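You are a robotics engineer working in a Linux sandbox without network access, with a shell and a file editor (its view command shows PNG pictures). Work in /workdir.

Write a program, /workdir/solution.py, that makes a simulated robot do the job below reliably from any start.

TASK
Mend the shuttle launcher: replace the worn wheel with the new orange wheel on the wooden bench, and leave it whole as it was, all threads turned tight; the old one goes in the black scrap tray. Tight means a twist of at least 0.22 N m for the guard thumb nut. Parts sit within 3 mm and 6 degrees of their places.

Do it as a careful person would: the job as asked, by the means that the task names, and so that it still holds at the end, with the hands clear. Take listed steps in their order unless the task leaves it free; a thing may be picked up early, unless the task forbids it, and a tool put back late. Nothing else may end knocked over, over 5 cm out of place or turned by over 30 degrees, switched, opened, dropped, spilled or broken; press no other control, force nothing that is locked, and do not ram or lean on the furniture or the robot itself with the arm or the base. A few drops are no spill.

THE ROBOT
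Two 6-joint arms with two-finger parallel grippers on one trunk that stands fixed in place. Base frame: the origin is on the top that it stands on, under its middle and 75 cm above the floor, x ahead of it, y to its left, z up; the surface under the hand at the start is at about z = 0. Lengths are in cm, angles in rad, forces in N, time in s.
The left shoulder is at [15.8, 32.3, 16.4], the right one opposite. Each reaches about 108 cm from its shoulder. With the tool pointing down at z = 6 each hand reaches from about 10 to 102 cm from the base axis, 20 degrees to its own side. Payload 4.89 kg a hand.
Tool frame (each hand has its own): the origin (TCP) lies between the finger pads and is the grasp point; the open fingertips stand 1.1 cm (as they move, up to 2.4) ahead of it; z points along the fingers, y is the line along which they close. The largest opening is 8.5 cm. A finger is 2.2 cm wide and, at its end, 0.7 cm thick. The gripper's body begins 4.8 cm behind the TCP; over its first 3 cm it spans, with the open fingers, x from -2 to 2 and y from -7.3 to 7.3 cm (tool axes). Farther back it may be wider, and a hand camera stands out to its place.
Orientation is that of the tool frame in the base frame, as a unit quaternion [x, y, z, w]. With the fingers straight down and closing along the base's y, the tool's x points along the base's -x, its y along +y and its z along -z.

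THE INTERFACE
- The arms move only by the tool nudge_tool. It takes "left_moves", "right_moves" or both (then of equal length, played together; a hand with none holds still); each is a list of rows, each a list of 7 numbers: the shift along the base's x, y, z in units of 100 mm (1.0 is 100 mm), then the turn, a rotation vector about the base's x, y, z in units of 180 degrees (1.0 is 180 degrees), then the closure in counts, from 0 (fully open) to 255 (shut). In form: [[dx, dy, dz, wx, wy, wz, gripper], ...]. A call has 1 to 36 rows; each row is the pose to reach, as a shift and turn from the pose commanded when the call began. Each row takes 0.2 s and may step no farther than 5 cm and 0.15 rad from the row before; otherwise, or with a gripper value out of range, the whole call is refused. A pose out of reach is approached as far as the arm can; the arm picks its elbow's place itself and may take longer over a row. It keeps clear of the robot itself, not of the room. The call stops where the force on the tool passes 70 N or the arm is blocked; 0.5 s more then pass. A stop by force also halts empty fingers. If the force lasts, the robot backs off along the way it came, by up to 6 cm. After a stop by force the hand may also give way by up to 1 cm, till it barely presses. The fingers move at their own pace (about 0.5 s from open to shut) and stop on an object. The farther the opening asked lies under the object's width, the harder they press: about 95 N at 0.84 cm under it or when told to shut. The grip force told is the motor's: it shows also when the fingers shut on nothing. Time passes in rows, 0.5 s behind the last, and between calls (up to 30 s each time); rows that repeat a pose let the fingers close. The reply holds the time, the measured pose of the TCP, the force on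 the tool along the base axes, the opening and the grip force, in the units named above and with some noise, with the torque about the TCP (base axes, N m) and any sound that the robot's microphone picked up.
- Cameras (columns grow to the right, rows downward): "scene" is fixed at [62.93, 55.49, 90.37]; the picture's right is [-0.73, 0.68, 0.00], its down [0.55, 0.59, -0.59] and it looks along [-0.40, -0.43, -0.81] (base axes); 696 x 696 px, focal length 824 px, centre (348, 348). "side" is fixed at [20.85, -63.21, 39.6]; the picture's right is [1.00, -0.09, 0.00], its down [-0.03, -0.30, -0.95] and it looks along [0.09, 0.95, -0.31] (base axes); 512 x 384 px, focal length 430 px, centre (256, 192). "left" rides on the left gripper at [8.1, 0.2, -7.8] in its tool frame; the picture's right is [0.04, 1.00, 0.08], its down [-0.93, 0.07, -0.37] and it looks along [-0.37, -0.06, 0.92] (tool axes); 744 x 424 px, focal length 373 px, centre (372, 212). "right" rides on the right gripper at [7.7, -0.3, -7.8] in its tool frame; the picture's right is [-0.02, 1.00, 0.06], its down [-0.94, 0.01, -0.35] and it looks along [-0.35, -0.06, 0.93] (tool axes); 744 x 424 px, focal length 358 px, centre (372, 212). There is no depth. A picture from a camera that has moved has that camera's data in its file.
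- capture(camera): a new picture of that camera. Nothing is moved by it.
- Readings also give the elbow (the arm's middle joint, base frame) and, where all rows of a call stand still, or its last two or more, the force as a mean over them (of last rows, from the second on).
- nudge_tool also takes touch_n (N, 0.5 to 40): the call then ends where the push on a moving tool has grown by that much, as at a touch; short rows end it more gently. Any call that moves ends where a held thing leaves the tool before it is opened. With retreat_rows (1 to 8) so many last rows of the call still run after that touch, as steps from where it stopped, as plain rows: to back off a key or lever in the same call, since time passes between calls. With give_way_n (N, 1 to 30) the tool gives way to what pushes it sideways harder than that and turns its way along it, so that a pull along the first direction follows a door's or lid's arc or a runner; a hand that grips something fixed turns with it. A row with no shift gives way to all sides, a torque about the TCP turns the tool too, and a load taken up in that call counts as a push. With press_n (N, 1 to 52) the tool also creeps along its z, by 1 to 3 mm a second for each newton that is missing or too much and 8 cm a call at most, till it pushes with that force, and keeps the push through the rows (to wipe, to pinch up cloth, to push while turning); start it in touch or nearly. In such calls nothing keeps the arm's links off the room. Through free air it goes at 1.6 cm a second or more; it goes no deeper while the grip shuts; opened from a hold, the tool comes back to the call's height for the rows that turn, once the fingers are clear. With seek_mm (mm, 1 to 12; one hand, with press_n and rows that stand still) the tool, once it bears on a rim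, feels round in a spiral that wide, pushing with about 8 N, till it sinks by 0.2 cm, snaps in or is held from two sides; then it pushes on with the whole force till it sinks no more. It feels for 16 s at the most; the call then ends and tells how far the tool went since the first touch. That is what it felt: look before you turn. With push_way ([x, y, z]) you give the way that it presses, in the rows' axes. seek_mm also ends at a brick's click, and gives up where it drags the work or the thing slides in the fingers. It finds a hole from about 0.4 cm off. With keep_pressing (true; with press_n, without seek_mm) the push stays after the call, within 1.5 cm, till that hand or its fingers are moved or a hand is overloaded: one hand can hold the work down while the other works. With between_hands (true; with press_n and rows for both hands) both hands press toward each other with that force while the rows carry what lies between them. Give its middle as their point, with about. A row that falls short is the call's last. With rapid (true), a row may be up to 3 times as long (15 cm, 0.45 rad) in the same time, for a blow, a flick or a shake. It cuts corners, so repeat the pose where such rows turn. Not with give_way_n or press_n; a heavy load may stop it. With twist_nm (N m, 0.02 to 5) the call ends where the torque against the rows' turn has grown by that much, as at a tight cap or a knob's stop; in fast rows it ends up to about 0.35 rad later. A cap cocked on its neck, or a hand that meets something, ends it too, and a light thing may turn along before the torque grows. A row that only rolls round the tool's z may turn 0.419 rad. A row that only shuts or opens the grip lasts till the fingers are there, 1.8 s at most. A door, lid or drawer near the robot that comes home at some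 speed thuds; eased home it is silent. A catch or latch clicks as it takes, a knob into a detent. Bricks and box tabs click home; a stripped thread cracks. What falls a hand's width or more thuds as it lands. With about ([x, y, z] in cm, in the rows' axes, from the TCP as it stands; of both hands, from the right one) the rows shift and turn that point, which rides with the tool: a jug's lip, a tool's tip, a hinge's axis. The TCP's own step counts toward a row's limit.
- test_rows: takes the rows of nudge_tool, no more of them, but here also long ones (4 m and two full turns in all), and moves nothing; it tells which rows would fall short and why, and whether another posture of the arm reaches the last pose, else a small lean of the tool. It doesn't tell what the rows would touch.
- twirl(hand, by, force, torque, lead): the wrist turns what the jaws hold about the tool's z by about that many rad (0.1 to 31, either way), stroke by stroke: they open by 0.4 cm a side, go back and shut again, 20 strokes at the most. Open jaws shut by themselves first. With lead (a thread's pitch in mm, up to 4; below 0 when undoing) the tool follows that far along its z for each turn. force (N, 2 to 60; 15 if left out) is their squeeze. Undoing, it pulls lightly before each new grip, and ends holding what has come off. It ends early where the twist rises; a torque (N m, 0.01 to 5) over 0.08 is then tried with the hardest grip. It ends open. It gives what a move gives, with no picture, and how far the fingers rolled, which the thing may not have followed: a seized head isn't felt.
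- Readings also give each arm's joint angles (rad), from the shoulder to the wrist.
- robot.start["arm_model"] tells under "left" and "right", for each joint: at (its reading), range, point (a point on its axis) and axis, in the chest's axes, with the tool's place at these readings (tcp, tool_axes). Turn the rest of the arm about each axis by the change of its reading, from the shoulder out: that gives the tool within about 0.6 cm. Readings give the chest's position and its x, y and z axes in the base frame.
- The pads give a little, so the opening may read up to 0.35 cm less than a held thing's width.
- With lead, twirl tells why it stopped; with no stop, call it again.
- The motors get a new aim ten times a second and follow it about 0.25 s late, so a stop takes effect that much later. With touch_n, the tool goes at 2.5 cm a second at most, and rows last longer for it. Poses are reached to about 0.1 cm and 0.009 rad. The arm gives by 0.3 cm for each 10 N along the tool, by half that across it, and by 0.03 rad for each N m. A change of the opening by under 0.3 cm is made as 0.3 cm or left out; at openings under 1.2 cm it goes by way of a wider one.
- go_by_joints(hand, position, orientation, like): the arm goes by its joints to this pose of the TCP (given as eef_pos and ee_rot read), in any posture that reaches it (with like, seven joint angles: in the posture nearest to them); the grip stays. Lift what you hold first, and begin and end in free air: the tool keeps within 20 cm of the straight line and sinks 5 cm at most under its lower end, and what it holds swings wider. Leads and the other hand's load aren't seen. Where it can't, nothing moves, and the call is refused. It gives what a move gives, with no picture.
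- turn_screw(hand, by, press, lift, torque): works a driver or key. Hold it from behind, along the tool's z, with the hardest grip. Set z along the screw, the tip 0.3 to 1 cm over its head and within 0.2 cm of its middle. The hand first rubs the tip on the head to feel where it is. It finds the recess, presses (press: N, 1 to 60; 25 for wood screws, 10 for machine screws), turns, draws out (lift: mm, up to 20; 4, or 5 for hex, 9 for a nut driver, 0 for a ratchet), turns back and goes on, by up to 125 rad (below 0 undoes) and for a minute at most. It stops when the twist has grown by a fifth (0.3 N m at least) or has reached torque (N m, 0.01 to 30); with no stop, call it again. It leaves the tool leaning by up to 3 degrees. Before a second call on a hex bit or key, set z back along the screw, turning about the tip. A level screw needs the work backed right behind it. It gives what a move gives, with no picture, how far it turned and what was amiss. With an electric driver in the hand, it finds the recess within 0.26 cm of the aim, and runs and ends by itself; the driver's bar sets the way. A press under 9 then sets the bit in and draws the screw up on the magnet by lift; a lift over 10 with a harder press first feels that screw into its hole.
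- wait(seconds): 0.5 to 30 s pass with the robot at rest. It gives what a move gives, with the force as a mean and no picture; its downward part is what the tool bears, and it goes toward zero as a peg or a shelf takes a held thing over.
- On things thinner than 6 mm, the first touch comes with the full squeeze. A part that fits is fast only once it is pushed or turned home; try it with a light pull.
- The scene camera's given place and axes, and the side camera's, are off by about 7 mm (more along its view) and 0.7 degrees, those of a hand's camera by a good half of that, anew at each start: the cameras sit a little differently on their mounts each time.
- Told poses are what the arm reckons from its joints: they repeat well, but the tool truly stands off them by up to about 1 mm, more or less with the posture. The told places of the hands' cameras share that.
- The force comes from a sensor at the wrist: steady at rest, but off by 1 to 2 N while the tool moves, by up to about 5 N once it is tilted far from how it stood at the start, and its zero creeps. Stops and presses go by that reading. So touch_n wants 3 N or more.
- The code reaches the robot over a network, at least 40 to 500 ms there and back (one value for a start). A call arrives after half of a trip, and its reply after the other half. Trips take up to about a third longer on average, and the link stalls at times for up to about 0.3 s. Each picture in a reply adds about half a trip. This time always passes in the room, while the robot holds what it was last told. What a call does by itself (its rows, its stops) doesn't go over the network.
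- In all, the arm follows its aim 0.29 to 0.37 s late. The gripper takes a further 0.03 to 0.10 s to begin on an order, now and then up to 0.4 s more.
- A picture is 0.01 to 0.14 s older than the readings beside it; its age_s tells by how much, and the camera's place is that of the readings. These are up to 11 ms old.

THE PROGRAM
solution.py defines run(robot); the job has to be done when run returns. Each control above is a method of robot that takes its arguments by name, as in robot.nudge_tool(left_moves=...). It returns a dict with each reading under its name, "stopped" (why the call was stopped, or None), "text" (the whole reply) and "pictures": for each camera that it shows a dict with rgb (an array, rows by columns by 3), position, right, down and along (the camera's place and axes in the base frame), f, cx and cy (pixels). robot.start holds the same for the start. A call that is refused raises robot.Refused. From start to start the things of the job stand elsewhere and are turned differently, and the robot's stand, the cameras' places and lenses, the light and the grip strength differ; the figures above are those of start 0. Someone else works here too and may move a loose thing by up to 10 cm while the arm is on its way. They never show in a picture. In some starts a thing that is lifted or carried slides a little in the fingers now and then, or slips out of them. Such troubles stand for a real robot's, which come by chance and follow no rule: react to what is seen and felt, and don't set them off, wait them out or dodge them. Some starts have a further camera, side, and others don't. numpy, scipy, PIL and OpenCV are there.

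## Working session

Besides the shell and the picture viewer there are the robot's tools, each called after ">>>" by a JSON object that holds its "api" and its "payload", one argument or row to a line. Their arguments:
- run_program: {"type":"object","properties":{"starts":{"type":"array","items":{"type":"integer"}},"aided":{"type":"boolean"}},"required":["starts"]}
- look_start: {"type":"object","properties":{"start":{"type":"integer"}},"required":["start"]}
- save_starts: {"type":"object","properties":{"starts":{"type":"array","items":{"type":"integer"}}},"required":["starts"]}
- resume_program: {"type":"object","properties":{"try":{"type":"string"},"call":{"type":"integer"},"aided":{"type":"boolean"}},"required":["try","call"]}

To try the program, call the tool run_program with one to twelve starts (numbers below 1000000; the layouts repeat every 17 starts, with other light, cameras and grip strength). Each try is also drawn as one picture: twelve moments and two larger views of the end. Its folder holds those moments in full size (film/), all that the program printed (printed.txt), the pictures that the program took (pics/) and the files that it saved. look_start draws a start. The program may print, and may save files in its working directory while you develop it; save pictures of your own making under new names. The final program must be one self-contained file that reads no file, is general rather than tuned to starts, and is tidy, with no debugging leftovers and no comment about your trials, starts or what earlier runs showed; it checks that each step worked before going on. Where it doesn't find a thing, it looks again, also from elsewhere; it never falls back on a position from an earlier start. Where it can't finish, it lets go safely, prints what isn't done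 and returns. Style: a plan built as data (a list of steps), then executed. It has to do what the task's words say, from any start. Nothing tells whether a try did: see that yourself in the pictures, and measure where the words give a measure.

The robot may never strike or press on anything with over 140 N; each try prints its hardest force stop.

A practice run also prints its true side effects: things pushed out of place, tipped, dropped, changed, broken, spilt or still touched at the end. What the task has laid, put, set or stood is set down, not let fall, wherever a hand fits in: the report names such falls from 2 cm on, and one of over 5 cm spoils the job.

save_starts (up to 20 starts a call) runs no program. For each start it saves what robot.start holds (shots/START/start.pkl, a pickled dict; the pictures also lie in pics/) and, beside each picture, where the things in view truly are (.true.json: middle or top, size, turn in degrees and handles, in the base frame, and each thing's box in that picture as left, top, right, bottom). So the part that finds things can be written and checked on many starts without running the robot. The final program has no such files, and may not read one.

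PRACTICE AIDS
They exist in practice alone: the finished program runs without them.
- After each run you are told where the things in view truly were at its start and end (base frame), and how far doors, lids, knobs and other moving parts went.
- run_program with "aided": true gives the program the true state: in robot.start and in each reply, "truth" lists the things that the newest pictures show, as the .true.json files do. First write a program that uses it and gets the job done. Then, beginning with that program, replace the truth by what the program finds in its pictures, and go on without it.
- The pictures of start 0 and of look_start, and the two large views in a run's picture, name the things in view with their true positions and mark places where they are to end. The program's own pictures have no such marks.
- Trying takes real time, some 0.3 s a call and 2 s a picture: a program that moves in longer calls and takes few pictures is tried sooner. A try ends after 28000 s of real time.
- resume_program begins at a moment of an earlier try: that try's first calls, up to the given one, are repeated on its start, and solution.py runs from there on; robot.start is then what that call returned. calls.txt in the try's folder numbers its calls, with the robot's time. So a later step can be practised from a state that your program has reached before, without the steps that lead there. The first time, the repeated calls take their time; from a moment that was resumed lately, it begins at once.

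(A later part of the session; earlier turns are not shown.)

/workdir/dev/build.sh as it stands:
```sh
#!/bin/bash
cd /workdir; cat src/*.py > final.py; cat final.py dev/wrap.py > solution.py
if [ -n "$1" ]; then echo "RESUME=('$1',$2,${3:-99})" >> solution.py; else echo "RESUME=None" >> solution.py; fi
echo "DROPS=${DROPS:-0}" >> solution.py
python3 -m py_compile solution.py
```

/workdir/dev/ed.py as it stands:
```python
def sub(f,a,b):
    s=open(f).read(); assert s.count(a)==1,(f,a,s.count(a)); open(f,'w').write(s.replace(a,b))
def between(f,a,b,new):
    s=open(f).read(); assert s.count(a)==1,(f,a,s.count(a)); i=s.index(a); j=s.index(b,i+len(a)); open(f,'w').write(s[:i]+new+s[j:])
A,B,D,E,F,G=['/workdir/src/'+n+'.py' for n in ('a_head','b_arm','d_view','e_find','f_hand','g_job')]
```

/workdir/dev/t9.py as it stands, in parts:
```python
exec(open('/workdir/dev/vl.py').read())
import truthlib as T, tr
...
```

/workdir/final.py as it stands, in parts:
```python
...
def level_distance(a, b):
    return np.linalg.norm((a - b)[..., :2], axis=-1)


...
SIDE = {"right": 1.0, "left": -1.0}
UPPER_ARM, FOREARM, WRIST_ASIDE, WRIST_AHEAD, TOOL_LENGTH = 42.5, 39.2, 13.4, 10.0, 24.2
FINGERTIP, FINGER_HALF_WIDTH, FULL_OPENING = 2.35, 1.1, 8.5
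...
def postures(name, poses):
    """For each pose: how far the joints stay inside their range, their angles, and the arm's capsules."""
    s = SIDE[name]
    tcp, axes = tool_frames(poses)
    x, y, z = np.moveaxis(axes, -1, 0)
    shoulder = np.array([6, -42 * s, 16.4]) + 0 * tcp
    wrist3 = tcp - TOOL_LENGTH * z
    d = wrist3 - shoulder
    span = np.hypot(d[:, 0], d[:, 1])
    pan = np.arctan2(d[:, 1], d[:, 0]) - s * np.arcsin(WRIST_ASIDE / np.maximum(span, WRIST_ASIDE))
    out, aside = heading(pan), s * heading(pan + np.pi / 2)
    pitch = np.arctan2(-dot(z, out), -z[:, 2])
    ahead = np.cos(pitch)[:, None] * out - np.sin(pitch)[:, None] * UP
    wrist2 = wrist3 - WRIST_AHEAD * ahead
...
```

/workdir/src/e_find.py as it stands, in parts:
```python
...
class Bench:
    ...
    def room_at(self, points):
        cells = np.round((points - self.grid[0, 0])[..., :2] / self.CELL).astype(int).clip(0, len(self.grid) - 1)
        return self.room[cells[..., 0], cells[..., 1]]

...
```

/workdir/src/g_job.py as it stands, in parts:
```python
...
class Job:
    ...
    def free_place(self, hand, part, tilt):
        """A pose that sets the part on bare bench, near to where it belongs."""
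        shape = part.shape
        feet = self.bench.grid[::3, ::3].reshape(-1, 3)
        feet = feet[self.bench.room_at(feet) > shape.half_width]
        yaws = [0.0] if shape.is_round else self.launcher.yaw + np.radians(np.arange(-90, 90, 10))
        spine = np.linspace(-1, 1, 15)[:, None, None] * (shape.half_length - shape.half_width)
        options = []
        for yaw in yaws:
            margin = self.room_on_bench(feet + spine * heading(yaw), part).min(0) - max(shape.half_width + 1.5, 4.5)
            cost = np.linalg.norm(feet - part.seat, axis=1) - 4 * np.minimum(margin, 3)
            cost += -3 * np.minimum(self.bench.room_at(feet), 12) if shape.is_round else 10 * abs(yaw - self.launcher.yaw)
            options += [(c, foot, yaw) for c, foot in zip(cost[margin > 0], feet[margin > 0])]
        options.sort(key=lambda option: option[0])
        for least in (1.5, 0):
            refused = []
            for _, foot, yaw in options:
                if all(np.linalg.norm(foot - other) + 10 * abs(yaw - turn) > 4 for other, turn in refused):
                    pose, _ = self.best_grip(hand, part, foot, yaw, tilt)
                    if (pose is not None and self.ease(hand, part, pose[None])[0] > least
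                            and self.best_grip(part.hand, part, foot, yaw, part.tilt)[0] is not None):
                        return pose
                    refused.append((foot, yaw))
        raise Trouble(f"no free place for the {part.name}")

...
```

View /workdir/v/a.jpg

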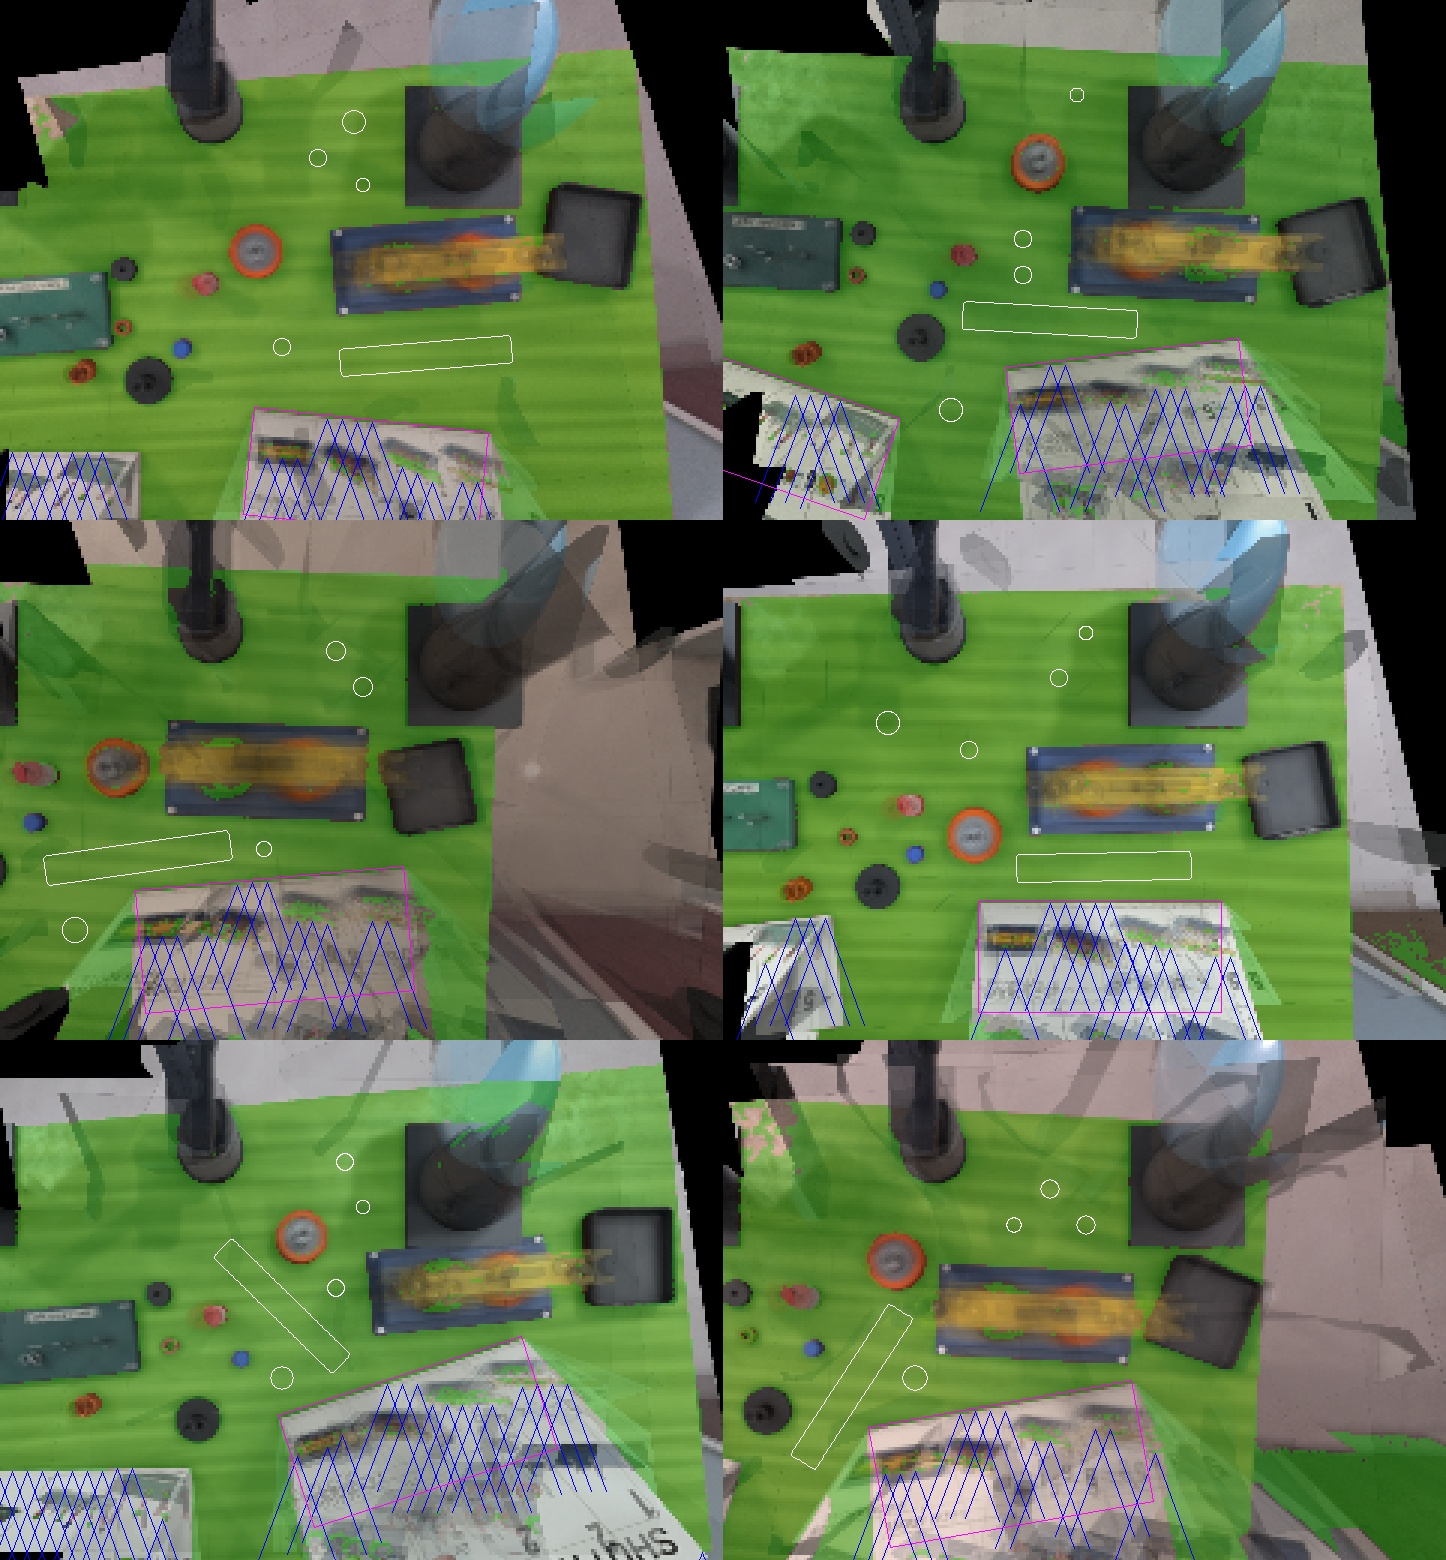

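```bash
cd /workdir && cat > dev/e32.py <<'EOF'
import sys; sys.path.insert(0,'/workdir/dev')
from ed import *
between(G,'            cost = np.linalg.norm(feet - part.seat','            options +=','''            cost = remoteness - 3 * np.minimum(margin, 2) + (0 if shape.is_round else 10 * abs(yaw - self.launcher.yaw))
''')
sub(G,'''        options = []
        for yaw in yaws:
''','''        remoteness = level_distance(feet, part.seat) - 1.5 * np.minimum(self.bench.room_at(feet), 12)
        remoteness -= 2 * np.minimum(level_distance(abs(feet), SHOULDER), 28) + 1.5 * np.minimum(feet[:, 0], 10)
        options = []
        for yaw in yaws:
''')
sub(G,'"""A pose that sets the part on bare bench, near to where it belongs."""','"""A pose that sets the part on open bench in front of the robot, near to where it belongs."""')
sub(B,'shoulder = np.array([6, -42 * s, 16.4]) + 0 * tcp','shoulder = SHOULDER * [1, -s, 1] + 0 * tcp')
sub(B,'UPPER_ARM, FOREARM,','SHOULDER = np.array([6, 42, 16.4])      # where the left arm\'s first two axes cross\nUPPER_ARM, FOREARM,')
EOF
python3 dev/e32.py && python3 dev/t9.py runs/023_start{19,22,23,27} runs/023_start{31,33} 2>&1 | grep -v "^runs\|scrap\|new" | sed 's/.*\] \(\[.*\]\).*/\1/' | paste - - - - - ; DROPS=0.4 dev/build.sh
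```

```text
[36.5 12. ]	[ 9.5 15. ]	[42.5 34.5]	[30.5 15. ]	[17. 15.]
[21.5 15. ]	[27.5 15. ]	[35. 18.]	[15.5  7.5]	[44.  6.]
[ 32. -21.]	[36.5 15. ]	[38. -9.]	[ 48.5 -24. ]	[ 9.5 21. ]
[18.5  4.5]	[ 9.5 13.5]	[39.5 28.5]	[12.5 21. ]	[15.5 10.5]
[24.5 21. ]	[ 3.5 25.5]	[29. 15.]	[38. 12.]	[11.  25.5]
[38. -3.]	[12.5 16.5]	[ 39.5 -13.5]	[14.  10.5]	[ 26.  -13.5]
```

>>> {"api": "run_program", "payload": {
  "starts": [0,3,4,7,12,15,19,23,25,30,31,33],
  "aided": true
}}

```text
start 0: the program crashed; ended at 40 s after 22 calls; force stops 0; side effects: none; picture: runs/024_start0/film.png
truly, at the start (base frame, cm): wheel guard middle [27.6, 12.0, 11.6], turned -92.0 degrees; orange wheel middle [21.5, -10.5, 1.8], turned 129.0 degrees; wheel flange middle [27.9, 17.8, 7.4], turned -92.0 degrees; orange wheel middle [27.4, 6.2, 5.1], turned -92.0 degrees; wheel flange middle [27.4, 6.2, 7.4], turned -92.0 degrees; guard thumb nut middle [28.2, 25.8, 11.7], turned -92.0 degrees; guard thumb nut middle [27.1, -1.8, 11.7], turned -92.0 degrees; worn wheel middle [27.9, 17.8, 5.1], turned -92.0 degrees; black scrap tray top [26.1, 37.2, 0.4], turned -90.0 degrees; leaflet middle [60.3, 20.2, 12.5], turned -79.0 degrees; light switch rocker middle [78.5, 60.1, 44.3], turned to 7.0 degrees (shut -7.0, open 7.0); scrap tray middle [26.1, 37.2, 1.4], turned -90.0 degrees; thread spool middle [28.1, -23.6, 2.6], turned 106.0 degrees; spool cap middle [35.5, -26.4, 0.8], turned 80.0 degrees
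truly, at the end (base frame, cm): wheel guard middle [27.6, 12.0, 11.6], turned -92.0 degrees; orange wheel middle [21.5, -10.5, 1.8], turned 129.0 degrees; wheel flange middle [27.9, 17.8, 7.4], turned -92.0 degrees; orange wheel middle [27.4, 6.2, 5.1], turned -92.0 degrees; wheel flange middle [27.4, 6.2, 7.4], turned -92.0 degrees; guard thumb nut middle [28.2, 25.8, 11.7], turned -92.0 degrees; guard thumb nut middle [27.1, -1.8, 11.7], turned -92.0 degrees; worn wheel middle [27.9, 17.8, 5.1], turned -92.0 degrees; black scrap tray top [26.1, 37.2, 0.4], turned -90.0 degrees; thread spool middle [28.1, -23.6, 2.6], turned 106.0 degrees; spool cap middle [35.5, -26.4, 0.8], turned 80.0 degrees; leaflet middle [60.3, 20.2, 12.5], turned -79.0 degrees; scrap tray middle [26.1, 37.2, 1.4], turned -90.0 degrees; bronze ring middle [31.8, -33.2, 0.4], turned 81.0 degrees; hand wheel middle [43.6, -31.1, 1.5], turned 93.0 degrees
truly, parts that move: light switch rocker turns from -7 (shut) to 7 (open) degrees: 7 at the start, 7 to 7 on the way, 7 at the end
Traceback (most recent call last):
  File "solution.py", line 1509, in run
    else: _run(_Robot(robot))
          ~~~~^^^^^^^^^^^^^^^
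  File "solution.py", line 1385, in run
    if not carry_out(job, step):
           ~~~~~~~~~^^^^^^^^^^^
  File "solution.py", line 1494, in carry_out
    return _co(job, step)
  File "solution.py", line 1375, in carry_out
    action(job, *(job.parts[name] for name in names))
    ~~~~~~^^^^^^^^^^^^^^^^^^^^^^^^^^^^^^^^^^^^^^^^^^^
  File "solution.py", line 1190, in unscrew
    self.locate(nut)
    ~~~~~~~~~~~^^^^^
  File "solution.py", line 938, in locate
    self.find(part)
    ~~~~~~~~~^^^^^^
  File "solution.py", line 1438, in _fi2
    _fi(s, part)
    ~~~^^^^^^^^^
  File "solution.py", line 927, in find
    if part.has_fallen or not self.check_place(part.hand, part, part.foot):
                              ~~~~~~~~~~~~~~~~^^^^^^^^^^^^^^^^^^^^^^^^^^^^
  File "solution.py", line 1431, in _cp2
    ok = _cp(s, hand, part, near, *a, **k); _L('   SEEN' if ok else '   NOT SEEN', part.name, _f(part.foot), 'shift', _f((part.foot - near)[:2]), _true(part, part.foot)); return ok
  File "solution.py", line 874, in check_place
    for foot, yaw in guesses + [(near, part.yaw)] * shape.is_round:
                               ~~~~~~~~~~~~~~~~~~~^~~~~~~~~~~~~~~~
TypeError: can't multiply sequence by non-int of type 'numpy.bool'

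start 3: the program crashed; ended at 45 s after 22 calls; force stops 0; side effects: none; picture: runs/024_start3/film.png
truly, at the start (base frame, cm): wheel guard middle [27.3, 39.9, 11.1], turned -90.0 degrees; orange wheel middle [39.8, 6.5, 1.7], turned -17.0 degrees; wheel flange middle [27.3, 45.5, 7.1], turned -90.0 degrees; orange wheel middle [27.2, 34.3, 4.9], turned -90.0 degrees; wheel flange middle [27.2, 34.3, 7.1], turned -90.0 degrees; spindle cap middle [27.3, 45.5, 8.3], turned -90.0 degrees; guard thumb nut middle [27.4, 53.2, 11.3], turned -90.0 degrees; spindle cap middle [27.2, 34.3, 8.3], turned -90.0 degrees; guard thumb nut middle [27.2, 26.5, 11.3], turned -90.0 degrees; worn wheel middle [27.3, 45.5, 4.9], turned -90.0 degrees; black scrap tray top [25.2, 67.2, 0.3], turned -75.0 degrees; thread spool middle [27.8, 0.9, 2.5], turned 113.0 degrees; spool cap middle [34.4, 0.3, 0.7], turned 90.0 degrees; hand wheel middle [44.8, -5.0, 1.5], turned 76.0 degrees; bronze ring middle [32.6, -7.5, 0.4], turned 97.0 degrees; cork chuck middle [41.9, -12.5, 1.3], turned 85.0 degrees
truly, at the end (base frame, cm): wheel guard middle [27.3, 39.9, 11.1], turned -90.0 degrees; orange wheel middle [39.8, 6.5, 1.7], turned -17.0 degrees; wheel flange middle [27.3, 45.5, 7.1], turned -90.0 degrees; orange wheel middle [27.2, 34.3, 4.9], turned -90.0 degrees; wheel flange middle [27.2, 34.3, 7.1], turned -90.0 degrees; spindle cap middle [27.3, 45.5, 8.3], turned -90.0 degrees; guard thumb nut middle [27.4, 53.2, 11.3], turned -90.0 degrees; spindle cap middle [27.2, 34.3, 8.3], turned -90.0 degrees; guard thumb nut middle [27.2, 26.5, 11.3], turned -90.0 degrees; worn wheel middle [27.3, 45.5, 4.9], turned -90.0 degrees; black scrap tray top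 [25.2, 67.2, 0.3], turned -75.0 degrees; leaflet middle [59.9, 29.1, 12.9], turned -82.0 degrees; thread spool middle [27.8, 0.9, 2.5], turned 113.0 degrees; spool cap middle [34.4, 0.3, 0.7], turned 90.0 degrees; scrap tray middle [25.2, 67.2, 1.2], turned -75.0 degrees; bronze ring middle [32.6, -7.5, 0.4], turned 97.0 degrees
Traceback (most recent call last):
  File "solution.py", line 1509, in run
    else: _run(_Robot(robot))
          ~~~~^^^^^^^^^^^^^^^
  File "solution.py", line 1385, in run
    if not carry_out(job, step):
           ~~~~~~~~~^^^^^^^^^^^
  File "solution.py", line 1494, in carry_out
    return _co(job, step)
  File "solution.py", line 1375, in carry_out
    action(job, *(job.parts[name] for name in names))
    ~~~~~~^^^^^^^^^^^^^^^^^^^^^^^^^^^^^^^^^^^^^^^^^^^
  File "solution.py", line 1190, in unscrew
    self.locate(nut)
    ~~~~~~~~~~~^^^^^
  File "solution.py", line 938, in locate
    self.find(part)
    ~~~~~~~~~^^^^^^
  File "solution.py", line 1438, in _fi2
    _fi(s, part)
    ~~~^^^^^^^^^
  File "solution.py", line 927, in find
    if part.has_fallen or not self.check_place(part.hand, part, part.foot):
                              ~~~~~~~~~~~~~~~~^^^^^^^^^^^^^^^^^^^^^^^^^^^^
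  File "solution.py", line 1431, in _cp2
    ok = _cp(s, hand, part, near, *a, **k); _L('   SEEN' if ok else '   NOT SEEN', part.name, _f(part.foot), 'shift', _f((part.foot - near)[:2]), _true(part, part.foot)); return ok
  File "solution.py", line 874, in check_place
    for foot, yaw in guesses + [(near, part.yaw)] * shape.is_round:
                               ~~~~~~~~~~~~~~~~~~~^~~~~~~~~~~~~~~~
TypeError: can't multiply sequence by non-int of type 'numpy.bool'

start 4: the program crashed; ended at 46 s after 22 calls; force stops 0; side effects: none; picture: runs/024_start4/film.png
truly, at the start (base frame, cm): wheel guard middle [29.7, 46.0, 12.0], turned -93.0 degrees; orange wheel middle [30.0, 19.8, 1.8], turned 123.0 degrees; wheel flange middle [29.9, 52.1, 7.6], turned -93.0 degrees; orange wheel middle [29.4, 40.0, 5.3], turned -93.0 degrees; wheel flange middle [29.4, 40.0, 7.6], turned -93.0 degrees; spindle cap middle [29.9, 52.1, 9.0], turned -93.0 degrees; guard thumb nut middle [30.3, 60.5, 12.2], turned -93.0 degrees; spindle cap middle [29.4, 40.0, 9.0], turned -93.0 degrees; guard thumb nut middle [29.0, 31.6, 12.2], turned -93.0 degrees; worn wheel middle [29.9, 52.1, 5.3], turned -93.0 degrees; black scrap tray top [31.4, 71.7, 0.3], turned -84.0 degrees; thread spool middle [29.1, 5.2, 2.7], turned 98.0 degrees; spool cap middle [34.2, 7.8, 0.6], turned 98.0 degrees; hand wheel middle [42.9, 4.0, 1.5], turned 122.0 degrees; bronze ring middle [34.3, -3.2, 0.3], turned 105.0 degrees; cork chuck middle [43.5, -8.5, 1.2], turned 144.0 degrees
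truly, at the end (base frame, cm): wheel guard middle [29.7, 46.0, 12.0], turned -93.0 degrees; orange wheel middle [30.0, 19.8, 1.8], turned 123.0 degrees; wheel flange middle [29.9, 52.1, 7.6], turned -93.0 degrees; orange wheel middle [29.4, 40.0, 5.3], turned -93.0 degrees; wheel flange middle [29.4, 40.0, 7.6], turned -93.0 degrees; spindle cap middle [29.9, 52.1, 9.0], turned -93.0 degrees; guard thumb nut middle [30.3, 60.5, 12.2], turned -93.0 degrees; spindle cap middle [29.4, 40.0, 9.0], turned -93.0 degrees; guard thumb nut middle [29.0, 31.6, 12.2], turned -93.0 degrees; worn wheel middle [29.9, 52.1, 5.3], turned -93.0 degrees; black scrap tray top [31.4, 71.7, 0.3], turned -84.0 degrees; thread spool middle [29.1, 5.2, 2.7], turned 98.0 degrees; spool cap middle [34.2, 7.8, 0.6], turned 98.0 degrees; leaflet middle [59.9, 38.8, 13.1], turned -90.0 degrees; hand wheel middle [42.9, 4.0, 1.5], turned 122.0 degrees; scrap tray middle [31.4, 71.7, 1.3], turned -84.0 degrees
Traceback (most recent call last):
  File "solution.py", line 1509, in run
    else: _run(_Robot(robot))
          ~~~~^^^^^^^^^^^^^^^
  File "solution.py", line 1385, in run
    if not carry_out(job, step):
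           ~~~~~~~~~^^^^^^^^^^^
  File "solution.py", line 1494, in carry_out
    return _co(job, step)
  File "solution.py", line 1375, in carry_out
    action(job, *(job.parts[name] for name in names))
    ~~~~~~^^^^^^^^^^^^^^^^^^^^^^^^^^^^^^^^^^^^^^^^^^^
  File "solution.py", line 1190, in unscrew
    self.locate(nut)
    ~~~~~~~~~~~^^^^^
  File "solution.py", line 938, in locate
    self.find(part)
    ~~~~~~~~~^^^^^^
  File "solution.py", line 1438, in _fi2
    _fi(s, part)
    ~~~^^^^^^^^^
  File "solution.py", line 927, in find
    if part.has_fallen or not self.check_place(part.hand, part, part.foot):
                              ~~~~~~~~~~~~~~~~^^^^^^^^^^^^^^^^^^^^^^^^^^^^
  File "solution.py", line 1431, in _cp2
    ok = _cp(s, hand, part, near, *a, **k); _L('   SEEN' if ok else '   NOT SEEN', part.name, _f(part.foot), 'shift', _f((part.foot - near)[:2]), _true(part, part.foot)); return ok
  File "solution.py", line 874, in check_place
    for foot, yaw in guesses + [(near, part.yaw)] * shape.is_round:
                               ~~~~~~~~~~~~~~~~~~~^~~~~~~~~~~~~~~~
TypeError: can't multiply sequence by non-int of type 'numpy.bool'

start 7: the program crashed; ended at 44 s after 22 calls; force stops 0; side effects: none; picture: runs/024_start7/film.png
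truly, at the start (base frame, cm): wheel guard middle [29.2, 40.8, 11.1], turned -93.0 degrees; orange wheel middle [29.4, 46.4, 4.8], turned -93.0 degrees; wheel flange middle [29.4, 46.4, 7.0], turned -93.0 degrees; orange wheel middle [28.8, 13.2, 1.6], turned 85.0 degrees; wheel flange middle [28.9, 35.2, 7.0], turned -93.0 degrees; guard thumb nut middle [29.8, 54.2, 11.2], turned -93.0 degrees; guard thumb nut middle [28.5, 27.4, 11.2], turned -93.0 degrees; worn wheel middle [28.9, 35.2, 4.8], turned -93.0 degrees; black scrap tray top [29.9, 66.4, 0.2], turned -77.0 degrees; thread spool middle [27.3, 0.9, 2.7], turned 101.0 degrees; spool cap middle [32.3, 4.9, 0.5], turned 45.0 degrees; hand wheel middle [43.3, -0.1, 1.4], turned 41.0 degrees; bronze ring middle [33.3, -9.2, 0.2], turned 78.0 degrees; spool seat middle [26.8, -6.3, 0.3], turned 77.0 degrees; cork chuck middle [44.7, -13.9, 1.1], turned 52.0 degrees; scrap tray middle [29.9, 66.4, 1.1], turned -77.0 degrees
truly, at the end (base frame, cm): wheel guard middle [29.2, 40.8, 11.1], turned -93.0 degrees; orange wheel middle [29.4, 46.4, 4.8], turned -93.0 degrees; wheel flange middle [29.4, 46.4, 7.0], turned -93.0 degrees; orange wheel middle [28.8, 13.2, 1.6], turned 85.0 degrees; wheel flange middle [28.9, 35.2, 7.0], turned -93.0 degrees; guard thumb nut middle [29.8, 54.2, 11.2], turned -93.0 degrees; guard thumb nut middle [28.5, 27.4, 11.2], turned -93.0 degrees; worn wheel middle [28.9, 35.2, 4.8], turned -93.0 degrees; black scrap tray top [29.9, 66.4, 0.2], turned -77.0 degrees; leaflet middle [52.6, 41.2, 13.0], turned -103.0 degrees; spool cap middle [32.3, 4.9, 0.5], turned 45.0 degrees; thread spool middle [27.3, 0.9, 2.7], turned 101.0 degrees; scrap tray middle [29.9, 66.4, 1.1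], turned -77.0 degrees; hand wheel middle [43.3, -0.1, 1.4], turned 41.0 degrees; spool seat middle [26.8, -6.3, 0.3], turned 77.0 degrees
Traceback (most recent call last):
  File "solution.py", line 1509, in run
    else: _run(_Robot(robot))
          ~~~~^^^^^^^^^^^^^^^
  File "solution.py", line 1385, in run
    if not carry_out(job, step):
           ~~~~~~~~~^^^^^^^^^^^
  File "solution.py", line 1494, in carry_out
    return _co(job, step)
  File "solution.py", line 1375, in carry_out
    action(job, *(job.parts[name] for name in names))
    ~~~~~~^^^^^^^^^^^^^^^^^^^^^^^^^^^^^^^^^^^^^^^^^^^
  File "solution.py", line 1190, in unscrew
    self.locate(nut)
    ~~~~~~~~~~~^^^^^
  File "solution.py", line 938, in locate
    self.find(part)
    ~~~~~~~~~^^^^^^
  File "solution.py", line 1438, in _fi2
    _fi(s, part)
    ~~~^^^^^^^^^
  File "solution.py", line 927, in find
    if part.has_fallen or not self.check_place(part.hand, part, part.foot):
                              ~~~~~~~~~~~~~~~~^^^^^^^^^^^^^^^^^^^^^^^^^^^^
  File "solution.py", line 1431, in _cp2
    ok = _cp(s, hand, part, near, *a, **k); _L('   SEEN' if ok else '   NOT SEEN', part.name, _f(part.foot), 'shift', _f((part.foot - near)[:2]), _true(part, part.foot)); return ok
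  File "solution.py", line 874, in check_place
    for foot, yaw in guesses + [(near, part.yaw)] * shape.is_round:
                               ~~~~~~~~~~~~~~~~~~~^~~~~~~~~~~~~~~~
TypeError: can't multiply sequence by non-int of type 'numpy.bool'

start 12: the program crashed; ended at 49 s after 22 calls; force stops 0; side effects: none; picture: runs/024_start12/film.png
truly, at the start (base frame, cm): wheel guard middle [23.4, 12.4, 11.4], turned -86.0 degrees; orange wheel middle [24.8, -12.3, 1.6], turned -133.0 degrees; wheel flange middle [23.0, 18.2, 7.2], turned -86.0 degrees; orange wheel middle [23.8, 6.6, 4.9], turned -86.0 degrees; wheel flange middle [23.8, 6.6, 7.2], turned -86.0 degrees; spindle cap middle [23.0, 18.2, 8.5], turned -86.0 degrees; guard thumb nut middle [22.4, 26.2, 11.5], turned -86.0 degrees; spindle cap middle [23.8, 6.6, 8.5], turned -86.0 degrees; guard thumb nut middle [24.4, -1.4, 11.5], turned -86.0 degrees; worn wheel middle [23.0, 18.2, 4.9], turned -86.0 degrees; black scrap tray top [23.6, 39.3, 0.2], turned -95.0 degrees; leaflet middle [46.0, 16.0, 12.3], turned -96.0 degrees; scrap tray middle [23.6, 39.3, 1.2], turned -95.0 degrees; spool cap middle [33.9, -20.8, 0.5], turned 145.0 degrees; thread spool middle [26.8, -23.2, 2.5], turned 54.0 degrees
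truly, at the end (base frame, cm): wheel guard middle [23.4, 12.4, 11.4], turned -86.0 degrees; orange wheel middle [24.8, -12.3, 1.6], turned -133.0 degrees; wheel flange middle [23.0, 18.2, 7.2], turned -86.0 degrees; orange wheel middle [23.8, 6.6, 4.9], turned -86.0 degrees; wheel flange middle [23.8, 6.6, 7.2], turned -86.0 degrees; spindle cap middle [23.0, 18.2, 8.5], turned -86.0 degrees; guard thumb nut middle [22.4, 26.2, 11.5], turned -86.0 degrees; spindle cap middle [23.8, 6.6, 8.5], turned -86.0 degrees; guard thumb nut middle [24.4, -1.4, 11.5], turned -86.0 degrees; worn wheel middle [23.0, 18.2, 4.9], turned -86.0 degrees; black scrap tray top [23.6, 39.3, 0.2], turned -95.0 degrees; leaflet middle [46.0, 16.0, 12.3], turned -96.0 degrees; thread spool middle [26.8, -23.2, 2.5], turned 54.0 degrees; spool cap middle [33.9, -20.8, 0.5], turned 145.0 degrees; scrap tray middle [23.6, 39.3, 1.2], turned -95.0 degrees
Traceback (most recent call last):
  File "solution.py", line 1509, in run
    else: _run(_Robot(robot))
          ~~~~^^^^^^^^^^^^^^^
  File "solution.py", line 1385, in run
    if not carry_out(job, step):
           ~~~~~~~~~^^^^^^^^^^^
  File "solution.py", line 1494, in carry_out
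    return _co(job, step)
  File "solution.py", line 1375, in carry_out
    action(job, *(job.parts[name] for name in names))
    ~~~~~~^^^^^^^^^^^^^^^^^^^^^^^^^^^^^^^^^^^^^^^^^^^
  File "solution.py", line 1190, in unscrew
    self.locate(nut)
    ~~~~~~~~~~~^^^^^
  File "solution.py", line 938, in locate
    self.find(part)
    ~~~~~~~~~^^^^^^
  File "solution.py", line 1438, in _fi2
    _fi(s, part)
    ~~~^^^^^^^^^
  File "solution.py", line 927, in find
    if part.has_fallen or not self.check_place(part.hand, part, part.foot):
                              ~~~~~~~~~~~~~~~~^^^^^^^^^^^^^^^^^^^^^^^^^^^^
  File "solution.py", line 1431, in _cp2
    ok = _cp(s, hand, part, near, *a, **k); _L('   SEEN' if ok else '   NOT SEEN', part.name, _f(part.foot), 'shift', _f((part.foot - near)[:2]), _true(part, part.foot)); return ok
  File "solution.py", line 874, in check_place
    for foot, yaw in guesses + [(near, part.yaw)] * shape.is_round:
                               ~~~~~~~~~~~~~~~~~~~^~~~~~~~~~~~~~~~
TypeError: can't multiply sequence by non-int of type 'numpy.bool'

start 15: the program crashed; ended at 48 s after 22 calls; force stops 0; side effects: none; picture: runs/024_start15/film.png
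truly, at the start (base frame, cm): wheel guard middle [29.8, 32.0, 11.1], turned -94.0 degrees; orange wheel middle [30.2, 37.8, 4.6], turned -94.0 degrees; wheel flange middle [30.2, 37.8, 6.9], turned -94.0 degrees; orange wheel middle [22.8, 8.1, 1.3], turned -152.0 degrees; wheel flange middle [29.4, 26.2, 6.9], turned -94.0 degrees; spindle cap middle [30.2, 37.8, 8.2], turned -94.0 degrees; guard thumb nut middle [30.7, 45.9, 11.3], turned -94.0 degrees; spindle cap middle [29.4, 26.2, 8.2], turned -94.0 degrees; guard thumb nut middle [28.9, 18.1, 11.3], turned -94.0 degrees; worn wheel middle [29.4, 26.2, 4.6], turned -94.0 degrees; black scrap tray top [28.7, 58.5, -0.1], turned -110.0 degrees; leaflet middle [52.1, 24.7, 12.5], turned -107.0 degrees; spool cap middle [38.3, -4.6, 0.3], turned 135.0 degrees; thread spool middle [28.2, -4.5, 2.3], turned 97.0 degrees; hand wheel middle [38.7, -17.4, 1.0], turned 94.0 degrees
truly, at the end (base frame, cm): wheel guard middle [29.8, 32.0, 11.1], turned -94.0 degrees; orange wheel middle [30.2, 37.8, 4.6], turned -94.0 degrees; wheel flange middle [30.2, 37.8, 6.9], turned -94.0 degrees; orange wheel middle [22.8, 8.1, 1.3], turned -152.0 degrees; wheel flange middle [29.4, 26.2, 6.9], turned -94.0 degrees; spindle cap middle [30.2, 37.8, 8.2], turned -94.0 degrees; guard thumb nut middle [30.7, 45.9, 11.3], turned -94.0 degrees; spindle cap middle [29.4, 26.2, 8.2], turned -94.0 degrees; guard thumb nut middle [28.9, 18.1, 11.3], turned -94.0 degrees; worn wheel middle [29.4, 26.2, 4.6], turned -94.0 degrees; black scrap tray top [28.7, 58.5, -0.1], turned -110.0 degrees; leaflet middle [52.1, 24.7, 12.5], turned -107.0 degrees; thread spool middle [28.2, -4.5, 2.3], turned 97.0 degrees; spool cap middle [38.3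, -4.6, 0.3], turned 135.0 degrees; scrap tray middle [28.7, 58.5, 0.9], turned -110.0 degrees
Traceback (most recent call last):
  File "solution.py", line 1509, in run
    else: _run(_Robot(robot))
          ~~~~^^^^^^^^^^^^^^^
  File "solution.py", line 1385, in run
    if not carry_out(job, step):
           ~~~~~~~~~^^^^^^^^^^^
  File "solution.py", line 1494, in carry_out
    return _co(job, step)
  File "solution.py", line 1375, in carry_out
    action(job, *(job.parts[name] for name in names))
    ~~~~~~^^^^^^^^^^^^^^^^^^^^^^^^^^^^^^^^^^^^^^^^^^^
  File "solution.py", line 1190, in unscrew
    self.locate(nut)
    ~~~~~~~~~~~^^^^^
  File "solution.py", line 938, in locate
    self.find(part)
    ~~~~~~~~~^^^^^^
  File "solution.py", line 1438, in _fi2
    _fi(s, part)
    ~~~^^^^^^^^^
  File "solution.py", line 927, in find
    if part.has_fallen or not self.check_place(part.hand, part, part.foot):
                              ~~~~~~~~~~~~~~~~^^^^^^^^^^^^^^^^^^^^^^^^^^^^
  File "solution.py", line 1431, in _cp2
    ok = _cp(s, hand, part, near, *a, **k); _L('   SEEN' if ok else '   NOT SEEN', part.name, _f(part.foot), 'shift', _f((part.foot - near)[:2]), _true(part, part.foot)); return ok
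  File "solution.py", line 874, in check_place
    for foot, yaw in guesses + [(near, part.yaw)] * shape.is_round:
                               ~~~~~~~~~~~~~~~~~~~^~~~~~~~~~~~~~~~
TypeError: can't multiply sequence by non-int of type 'numpy.bool'

start 19: the program crashed; ended at 48 s after 22 calls; force stops 0; side effects: none; picture: runs/024_start19/film.png
truly, at the start (base frame, cm): wheel guard middle [25.6, 35.7, 10.6], turned -85.0 degrees; orange wheel middle [25.1, 41.1, 4.6], turned -85.0 degrees; wheel flange middle [25.1, 41.1, 6.7], turned -85.0 degrees; orange wheel middle [23.5, 7.6, 1.6], turned -23.0 degrees; wheel flange middle [26.0, 30.3, 6.7], turned -85.0 degrees; guard thumb nut middle [24.5, 48.5, 10.8], turned -85.0 degrees; guard thumb nut middle [26.6, 22.8, 10.8], turned -85.0 degrees; worn wheel middle [26.0, 30.3, 4.6], turned -85.0 degrees; black scrap tray top [21.0, 62.0, 0.3], turned -98.0 degrees; thread spool middle [28.8, -0.5, 2.6], turned 131.0 degrees; leaflet middle [60.6, 26.0, 12.2], turned -96.0 degrees; scrap tray middle [21.0, 62.0, 1.3], turned -98.0 degrees; spool cap middle [39.4, -4.6, 0.6], turned 129.0 degrees; hand wheel middle [44.8, -10.3, 1.3], turned 80.0 degrees; bronze ring middle [36.0, -14.6, 0.2], turned 129.0 degrees
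truly, at the end (base frame, cm): wheel guard middle [25.6, 35.7, 10.6], turned -85.0 degrees; orange wheel middle [25.1, 41.1, 4.6], turned -85.0 degrees; wheel flange middle [25.1, 41.1, 6.7], turned -85.0 degrees; orange wheel middle [23.5, 7.6, 1.6], turned -23.0 degrees; wheel flange middle [26.0, 30.3, 6.7], turned -85.0 degrees; guard thumb nut middle [24.5, 48.5, 10.8], turned -85.0 degrees; guard thumb nut middle [26.6, 22.8, 10.8], turned -85.0 degrees; worn wheel middle [26.0, 30.3, 4.6], turned -85.0 degrees; black scrap tray top [21.0, 62.0, 0.3], turned -98.0 degrees; thread spool middle [28.8, -0.5, 2.6], turned 131.0 degrees; leaflet middle [60.6, 26.0, 12.2], turned -96.0 degrees; scrap tray middle [21.0, 62.0, 1.3], turned -98.0 degrees; spool cap middle [39.4, -4.6, 0.6], turned 129.0 degrees
Traceback (most recent call last):
  File "solution.py", line 1509, in run
    else: _run(_Robot(robot))
          ~~~~^^^^^^^^^^^^^^^
  File "solution.py", line 1385, in run
    if not carry_out(job, step):
           ~~~~~~~~~^^^^^^^^^^^
  File "solution.py", line 1494, in carry_out
    return _co(job, step)
  File "solution.py", line 1375, in carry_out
    action(job, *(job.parts[name] for name in names))
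    ~~~~~~^^^^^^^^^^^^^^^^^^^^^^^^^^^^^^^^^^^^^^^^^^^
  File "solution.py", line 1190, in unscrew
    self.locate(nut)
    ~~~~~~~~~~~^^^^^
  File "solution.py", line 938, in locate
    self.find(part)
    ~~~~~~~~~^^^^^^
  File "solution.py", line 1438, in _fi2
    _fi(s, part)
    ~~~^^^^^^^^^
  File "solution.py", line 927, in find
    if part.has_fallen or not self.check_place(part.hand, part, part.foot):
                              ~~~~~~~~~~~~~~~~^^^^^^^^^^^^^^^^^^^^^^^^^^^^
  File "solution.py", line 1431, in _cp2
    ok = _cp(s, hand, part, near, *a, **k); _L('   SEEN' if ok else '   NOT SEEN', part.name, _f(part.foot), 'shift', _f((part.foot - near)[:2]), _true(part, part.foot)); return ok
  File "solution.py", line 874, in check_place
    for foot, yaw in guesses + [(near, part.yaw)] * shape.is_round:
                               ~~~~~~~~~~~~~~~~~~~^~~~~~~~~~~~~~~~
TypeError: can't multiply sequence by non-int of type 'numpy.bool'

start 23: the program crashed; ended at 44 s after 22 calls; force stops 0; side effects: none; picture: runs/024_start23/film.png
truly, at the start (base frame, cm): wheel guard middle [23.3, 9.1, 11.4], turned -92.0 degrees; orange wheel middle [23.5, 15.0, 4.8], turned -92.0 degrees; wheel flange middle [23.5, 15.0, 7.1], turned -92.0 degrees; orange wheel middle [22.9, -15.1, 1.5], turned -48.0 degrees; wheel flange middle [23.1, 3.2, 7.1], turned -92.0 degrees; guard thumb nut middle [23.8, 23.1, 11.5], turned -92.0 degrees; guard thumb nut middle [22.8, -4.9, 11.5], turned -92.0 degrees; worn wheel middle [23.1, 3.2, 4.8], turned -92.0 degrees; black scrap tray top [26.0, 35.6, 0.0], turned -79.0 degrees; leaflet middle [51.7, 10.8, 13.8], turned -85.0 degrees; scrap tray middle [26.0, 35.6, 1.0], turned -79.0 degrees
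truly, at the end (base frame, cm): wheel guard middle [23.3, 9.1, 11.4], turned -92.0 degrees; orange wheel middle [23.5, 15.0, 4.8], turned -92.0 degrees; wheel flange middle [23.5, 15.0, 7.1], turned -92.0 degrees; orange wheel middle [22.9, -15.1, 1.5], turned -48.0 degrees; wheel flange middle [23.1, 3.2, 7.1], turned -92.0 degrees; guard thumb nut middle [23.8, 23.1, 11.5], turned -92.0 degrees; guard thumb nut middle [22.8, -4.9, 11.5], turned -92.0 degrees; worn wheel middle [23.1, 3.2, 4.8], turned -92.0 degrees; black scrap tray top [26.0, 35.6, 0.0], turned -79.0 degrees; leaflet middle [51.7, 10.8, 13.8], turned -85.0 degrees; thread spool middle [24.0, -27.4, 2.3], turned 64.0 degrees; spool cap middle [31.8, -29.0, 0.4], turned 61.0 degrees; scrap tray middle [26.0, 35.6, 1.0], turned -79.0 degrees; spool seat middle [20.5, -37.5, 0.1], turned 61.0 degrees
Traceback (most recent call last):
  File "solution.py", line 1509, in run
    else: _run(_Robot(robot))
          ~~~~^^^^^^^^^^^^^^^
  File "solution.py", line 1385, in run
    if not carry_out(job, step):
           ~~~~~~~~~^^^^^^^^^^^
  File "solution.py", line 1494, in carry_out
    return _co(job, step)
  File "solution.py", line 1375, in carry_out
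    action(job, *(job.parts[name] for name in names))
    ~~~~~~^^^^^^^^^^^^^^^^^^^^^^^^^^^^^^^^^^^^^^^^^^^
  File "solution.py", line 1190, in unscrew
    self.locate(nut)
    ~~~~~~~~~~~^^^^^
  File "solution.py", line 938, in locate
    self.find(part)
    ~~~~~~~~~^^^^^^
  File "solution.py", line 1438, in _fi2
    _fi(s, part)
    ~~~^^^^^^^^^
  File "solution.py", line 927, in find
    if part.has_fallen or not self.check_place(part.hand, part, part.foot):
                              ~~~~~~~~~~~~~~~~^^^^^^^^^^^^^^^^^^^^^^^^^^^^
  File "solution.py", line 1431, in _cp2
    ok = _cp(s, hand, part, near, *a, **k); _L('   SEEN' if ok else '   NOT SEEN', part.name, _f(part.foot), 'shift', _f((part.foot - near)[:2]), _true(part, part.foot)); return ok
  File "solution.py", line 874, in check_place
    for foot, yaw in guesses + [(near, part.yaw)] * shape.is_round:
                               ~~~~~~~~~~~~~~~~~~~^~~~~~~~~~~~~~~~
TypeError: can't multiply sequence by non-int of type 'numpy.bool'

start 25: the program crashed; ended at 47 s after 22 calls; force stops 0; side effects: none; picture: runs/024_start25/film.png
truly, at the start (base frame, cm): wheel guard middle [25.9, 30.9, 11.5], turned -93.0 degrees; orange wheel middle [6.0, 20.5, 1.7], turned -131.0 degrees; wheel flange middle [26.2, 36.6, 7.3], turned -93.0 degrees; orange wheel middle [25.7, 25.1, 5.0], turned -93.0 degrees; wheel flange middle [25.7, 25.1, 7.3], turned -93.0 degrees; guard thumb nut middle [26.7, 44.7, 11.6], turned -93.0 degrees; guard thumb nut middle [25.2, 17.1, 11.6], turned -93.0 degrees; worn wheel middle [26.2, 36.6, 5.0], turned -93.0 degrees; black scrap tray top [25.0, 58.3, 0.3], turned -105.0 degrees; thread spool middle [28.1, -4.8, 2.8], turned 96.0 degrees; spool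 cap middle [34.8, -5.5, 0.7], turned 138.0 degrees; scrap tray middle [25.0, 58.3, 1.3], turned -105.0 degrees; hand wheel middle [41.5, -11.9, 1.3], turned 35.0 degrees; bronze ring middle [30.0, -13.1, 0.3], turned 121.0 degrees; leaflet middle [59.8, 31.9, 12.2], turned -95.0 degrees; cork chuck middle [40.8, -24.0, 1.3], turned 94.0 degrees
truly, at the end (base frame, cm): wheel guard middle [25.9, 30.9, 11.5], turned -93.0 degrees; orange wheel middle [6.0, 20.5, 1.7], turned -131.0 degrees; wheel flange middle [26.2, 36.6, 7.3], turned -93.0 degrees; orange wheel middle [25.7, 25.1, 5.0], turned -93.0 degrees; wheel flange middle [25.7, 25.1, 7.3], turned -93.0 degrees; guard thumb nut middle [26.7, 44.7, 11.6], turned -93.0 degrees; guard thumb nut middle [25.2, 17.1, 11.6], turned -93.0 degrees; worn wheel middle [26.2, 36.6, 5.0], turned -93.0 degrees; black scrap tray top [25.0, 58.3, 0.3], turned -105.0 degrees; thread spool middle [28.1, -4.8, 2.8], turned 96.0 degrees; leaflet middle [59.8, 31.9, 12.2], turned -95.0 degrees; scrap tray middle [25.0, 58.3, 1.3], turned -105.0 degrees; hand wheel middle [41.5, -11.9, 1.3], turned 35.0 degrees
Traceback (most recent call last):
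  File "solution.py", line 1509, in run
    else: _run(_Robot(robot))
          ~~~~^^^^^^^^^^^^^^^
  File "solution.py", line 1385, in run
    if not carry_out(job, step):
           ~~~~~~~~~^^^^^^^^^^^
  File "solution.py", line 1494, in carry_out
    return _co(job, step)
  File "solution.py", line 1375, in carry_out
    action(job, *(job.parts[name] for name in names))
    ~~~~~~^^^^^^^^^^^^^^^^^^^^^^^^^^^^^^^^^^^^^^^^^^^
  File "solution.py", line 1190, in unscrew
    self.locate(nut)
    ~~~~~~~~~~~^^^^^
  File "solution.py", line 938, in locate
    self.find(part)
    ~~~~~~~~~^^^^^^
  File "solution.py", line 1438, in _fi2
    _fi(s, part)
    ~~~^^^^^^^^^
  File "solution.py", line 927, in find
    if part.has_fallen or not self.check_place(part.hand, part, part.foot):
                              ~~~~~~~~~~~~~~~~^^^^^^^^^^^^^^^^^^^^^^^^^^^^
  File "solution.py", line 1431, in _cp2
    ok = _cp(s, hand, part, near, *a, **k); _L('   SEEN' if ok else '   NOT SEEN', part.name, _f(part.foot), 'shift', _f((part.foot - near)[:2]), _true(part, part.foot)); return ok
  File "solution.py", line 874, in check_place
    for foot, yaw in guesses + [(near, part.yaw)] * shape.is_round:
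                               ~~~~~~~~~~~~~~~~~~~^~~~~~~~~~~~~~~~
TypeError: can't multiply sequence by non-int of type 'numpy.bool'

start 30: the program crashed; ended at 42 s after 22 calls; force stops 0; side effects: none; picture: runs/024_start30/film.png
truly, at the start (base frame, cm): wheel guard middle [24.3, 33.9, 10.2], turned -86.0 degrees; orange wheel middle [19.8, 9.6, 1.3], turned 115.0 degrees; wheel flange middle [24.0, 39.2, 6.4], turned -86.0 degrees; orange wheel middle [24.7, 28.5, 4.3], turned -86.0 degrees; wheel flange middle [24.7, 28.5, 6.4], turned -86.0 degrees; guard thumb nut middle [23.5, 46.5, 10.3], turned -86.0 degrees; guard thumb nut middle [25.2, 21.2, 10.3], turned -86.0 degrees; worn wheel middle [24.0, 39.2, 4.3], turned -86.0 degrees; black scrap tray top [24.8, 58.4, 0.0], turned -98.0 degrees; leaflet middle [52.2, 26.8, 12.7], turned -99.0 degrees; thread spool middle [29.2, -6.7, 2.4], turned 123.0 degrees; scrap tray middle [24.8, 58.4, 0.9], turned -98.0 degrees; spool cap middle [36.8, -6.4, 0.3], turned 136.0 degrees; hand wheel middle [43.2, -11.8, 1.1], turned 82.0 degrees; spool seat middle [28.0, -13.7, 0.1], turned 64.0 degrees; bronze ring middle [35.2, -16.3, 0.0], turned 136.0 degrees
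truly, at the end (base frame, cm): wheel guard middle [24.3, 33.9, 10.2], turned -86.0 degrees; orange wheel middle [19.8, 9.6, 1.3], turned 115.0 degrees; wheel flange middle [24.0, 39.2, 6.4], turned -86.0 degrees; orange wheel middle [24.7, 28.5, 4.3], turned -86.0 degrees; wheel flange middle [24.7, 28.5, 6.4], turned -86.0 degrees; guard thumb nut middle [23.5, 46.5, 10.3], turned -86.0 degrees; guard thumb nut middle [25.2, 21.2, 10.3], turned -86.0 degrees; worn wheel middle [24.0, 39.2, 4.3], turned -86.0 degrees; black scrap tray top [24.8, 58.4, 0.0], turned -98.0 degrees; leaflet middle [52.2, 26.8, 12.7], turned -99.0 degrees; scrap tray middle [24.8, 58.4, 0.9], turned -98.0 degrees; thread spool middle [29.2, -6.7, 2.4], turned 123.0 degrees; spool cap middle [36.8, -6.4, 0.3], turned 136.0 degrees; spool seat middle [28.0, -13.7, 0.1], turned 64.0 degrees
Traceback (most recent call last):
  File "solution.py", line 1509, in run
    else: _run(_Robot(robot))
          ~~~~^^^^^^^^^^^^^^^
  File "solution.py", line 1385, in run
    if not carry_out(job, step):
           ~~~~~~~~~^^^^^^^^^^^
  File "solution.py", line 1494, in carry_out
    return _co(job, step)
  File "solution.py", line 1375, in carry_out
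    action(job, *(job.parts[name] for name in names))
    ~~~~~~^^^^^^^^^^^^^^^^^^^^^^^^^^^^^^^^^^^^^^^^^^^
  File "solution.py", line 1190, in unscrew
    self.locate(nut)
    ~~~~~~~~~~~^^^^^
  File "solution.py", line 938, in locate
    self.find(part)
    ~~~~~~~~~^^^^^^
  File "solution.py", line 1438, in _fi2
    _fi(s, part)
    ~~~^^^^^^^^^
  File "solution.py", line 927, in find
    if part.has_fallen or not self.check_place(part.hand, part, part.foot):
                              ~~~~~~~~~~~~~~~~^^^^^^^^^^^^^^^^^^^^^^^^^^^^
  File "solution.py", line 1431, in _cp2
    ok = _cp(s, hand, part, near, *a, **k); _L('   SEEN' if ok else '   NOT SEEN', part.name, _f(part.foot), 'shift', _f((part.foot - near)[:2]), _true(part, part.foot)); return ok
  File "solution.py", line 874, in check_place
    for foot, yaw in guesses + [(near, part.yaw)] * shape.is_round:
                               ~~~~~~~~~~~~~~~~~~~^~~~~~~~~~~~~~~~
TypeError: can't multiply sequence by non-int of type 'numpy.bool'

start 31: the program crashed; ended at 53 s after 22 calls; force stops 0; side effects: none; picture: runs/024_start31/film.png
truly, at the start (base frame, cm): wheel guard middle [22.3, 41.2, 10.0], turned -84.0 degrees; orange wheel middle [21.8, 46.4, 4.1], turned -84.0 degrees; wheel flange middle [21.8, 46.4, 6.2], turned -84.0 degrees; orange wheel middle [14.7, 15.0, 1.2], turned -13.0 degrees; wheel flange middle [22.8, 36.0, 6.2], turned -84.0 degrees; spindle cap middle [21.8, 46.4, 7.4], turned -84.0 degrees; guard thumb nut middle [21.0, 53.6, 10.1], turned -84.0 degrees; spindle cap middle [22.8, 36.0, 7.4], turned -84.0 degrees; guard thumb nut middle [23.5, 28.7, 10.1], turned -84.0 degrees; worn wheel middle [22.8, 36.0, 4.1], turned -84.0 degrees; black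 scrap tray top [17.8, 68.4, -0.1], turned -89.0 degrees; spool cap middle [34.4, 5.1, 0.2], turned 72.0 degrees; thread spool middle [27.4, 0.9, 2.1], turned 81.0 degrees; hand wheel middle [44.6, -2.1, 1.1], turned 55.0 degrees; leaflet middle [47.1, 34.7, 13.0], turned -72.0 degrees; bronze ring middle [32.4, -6.6, -0.1], turned 99.0 degrees
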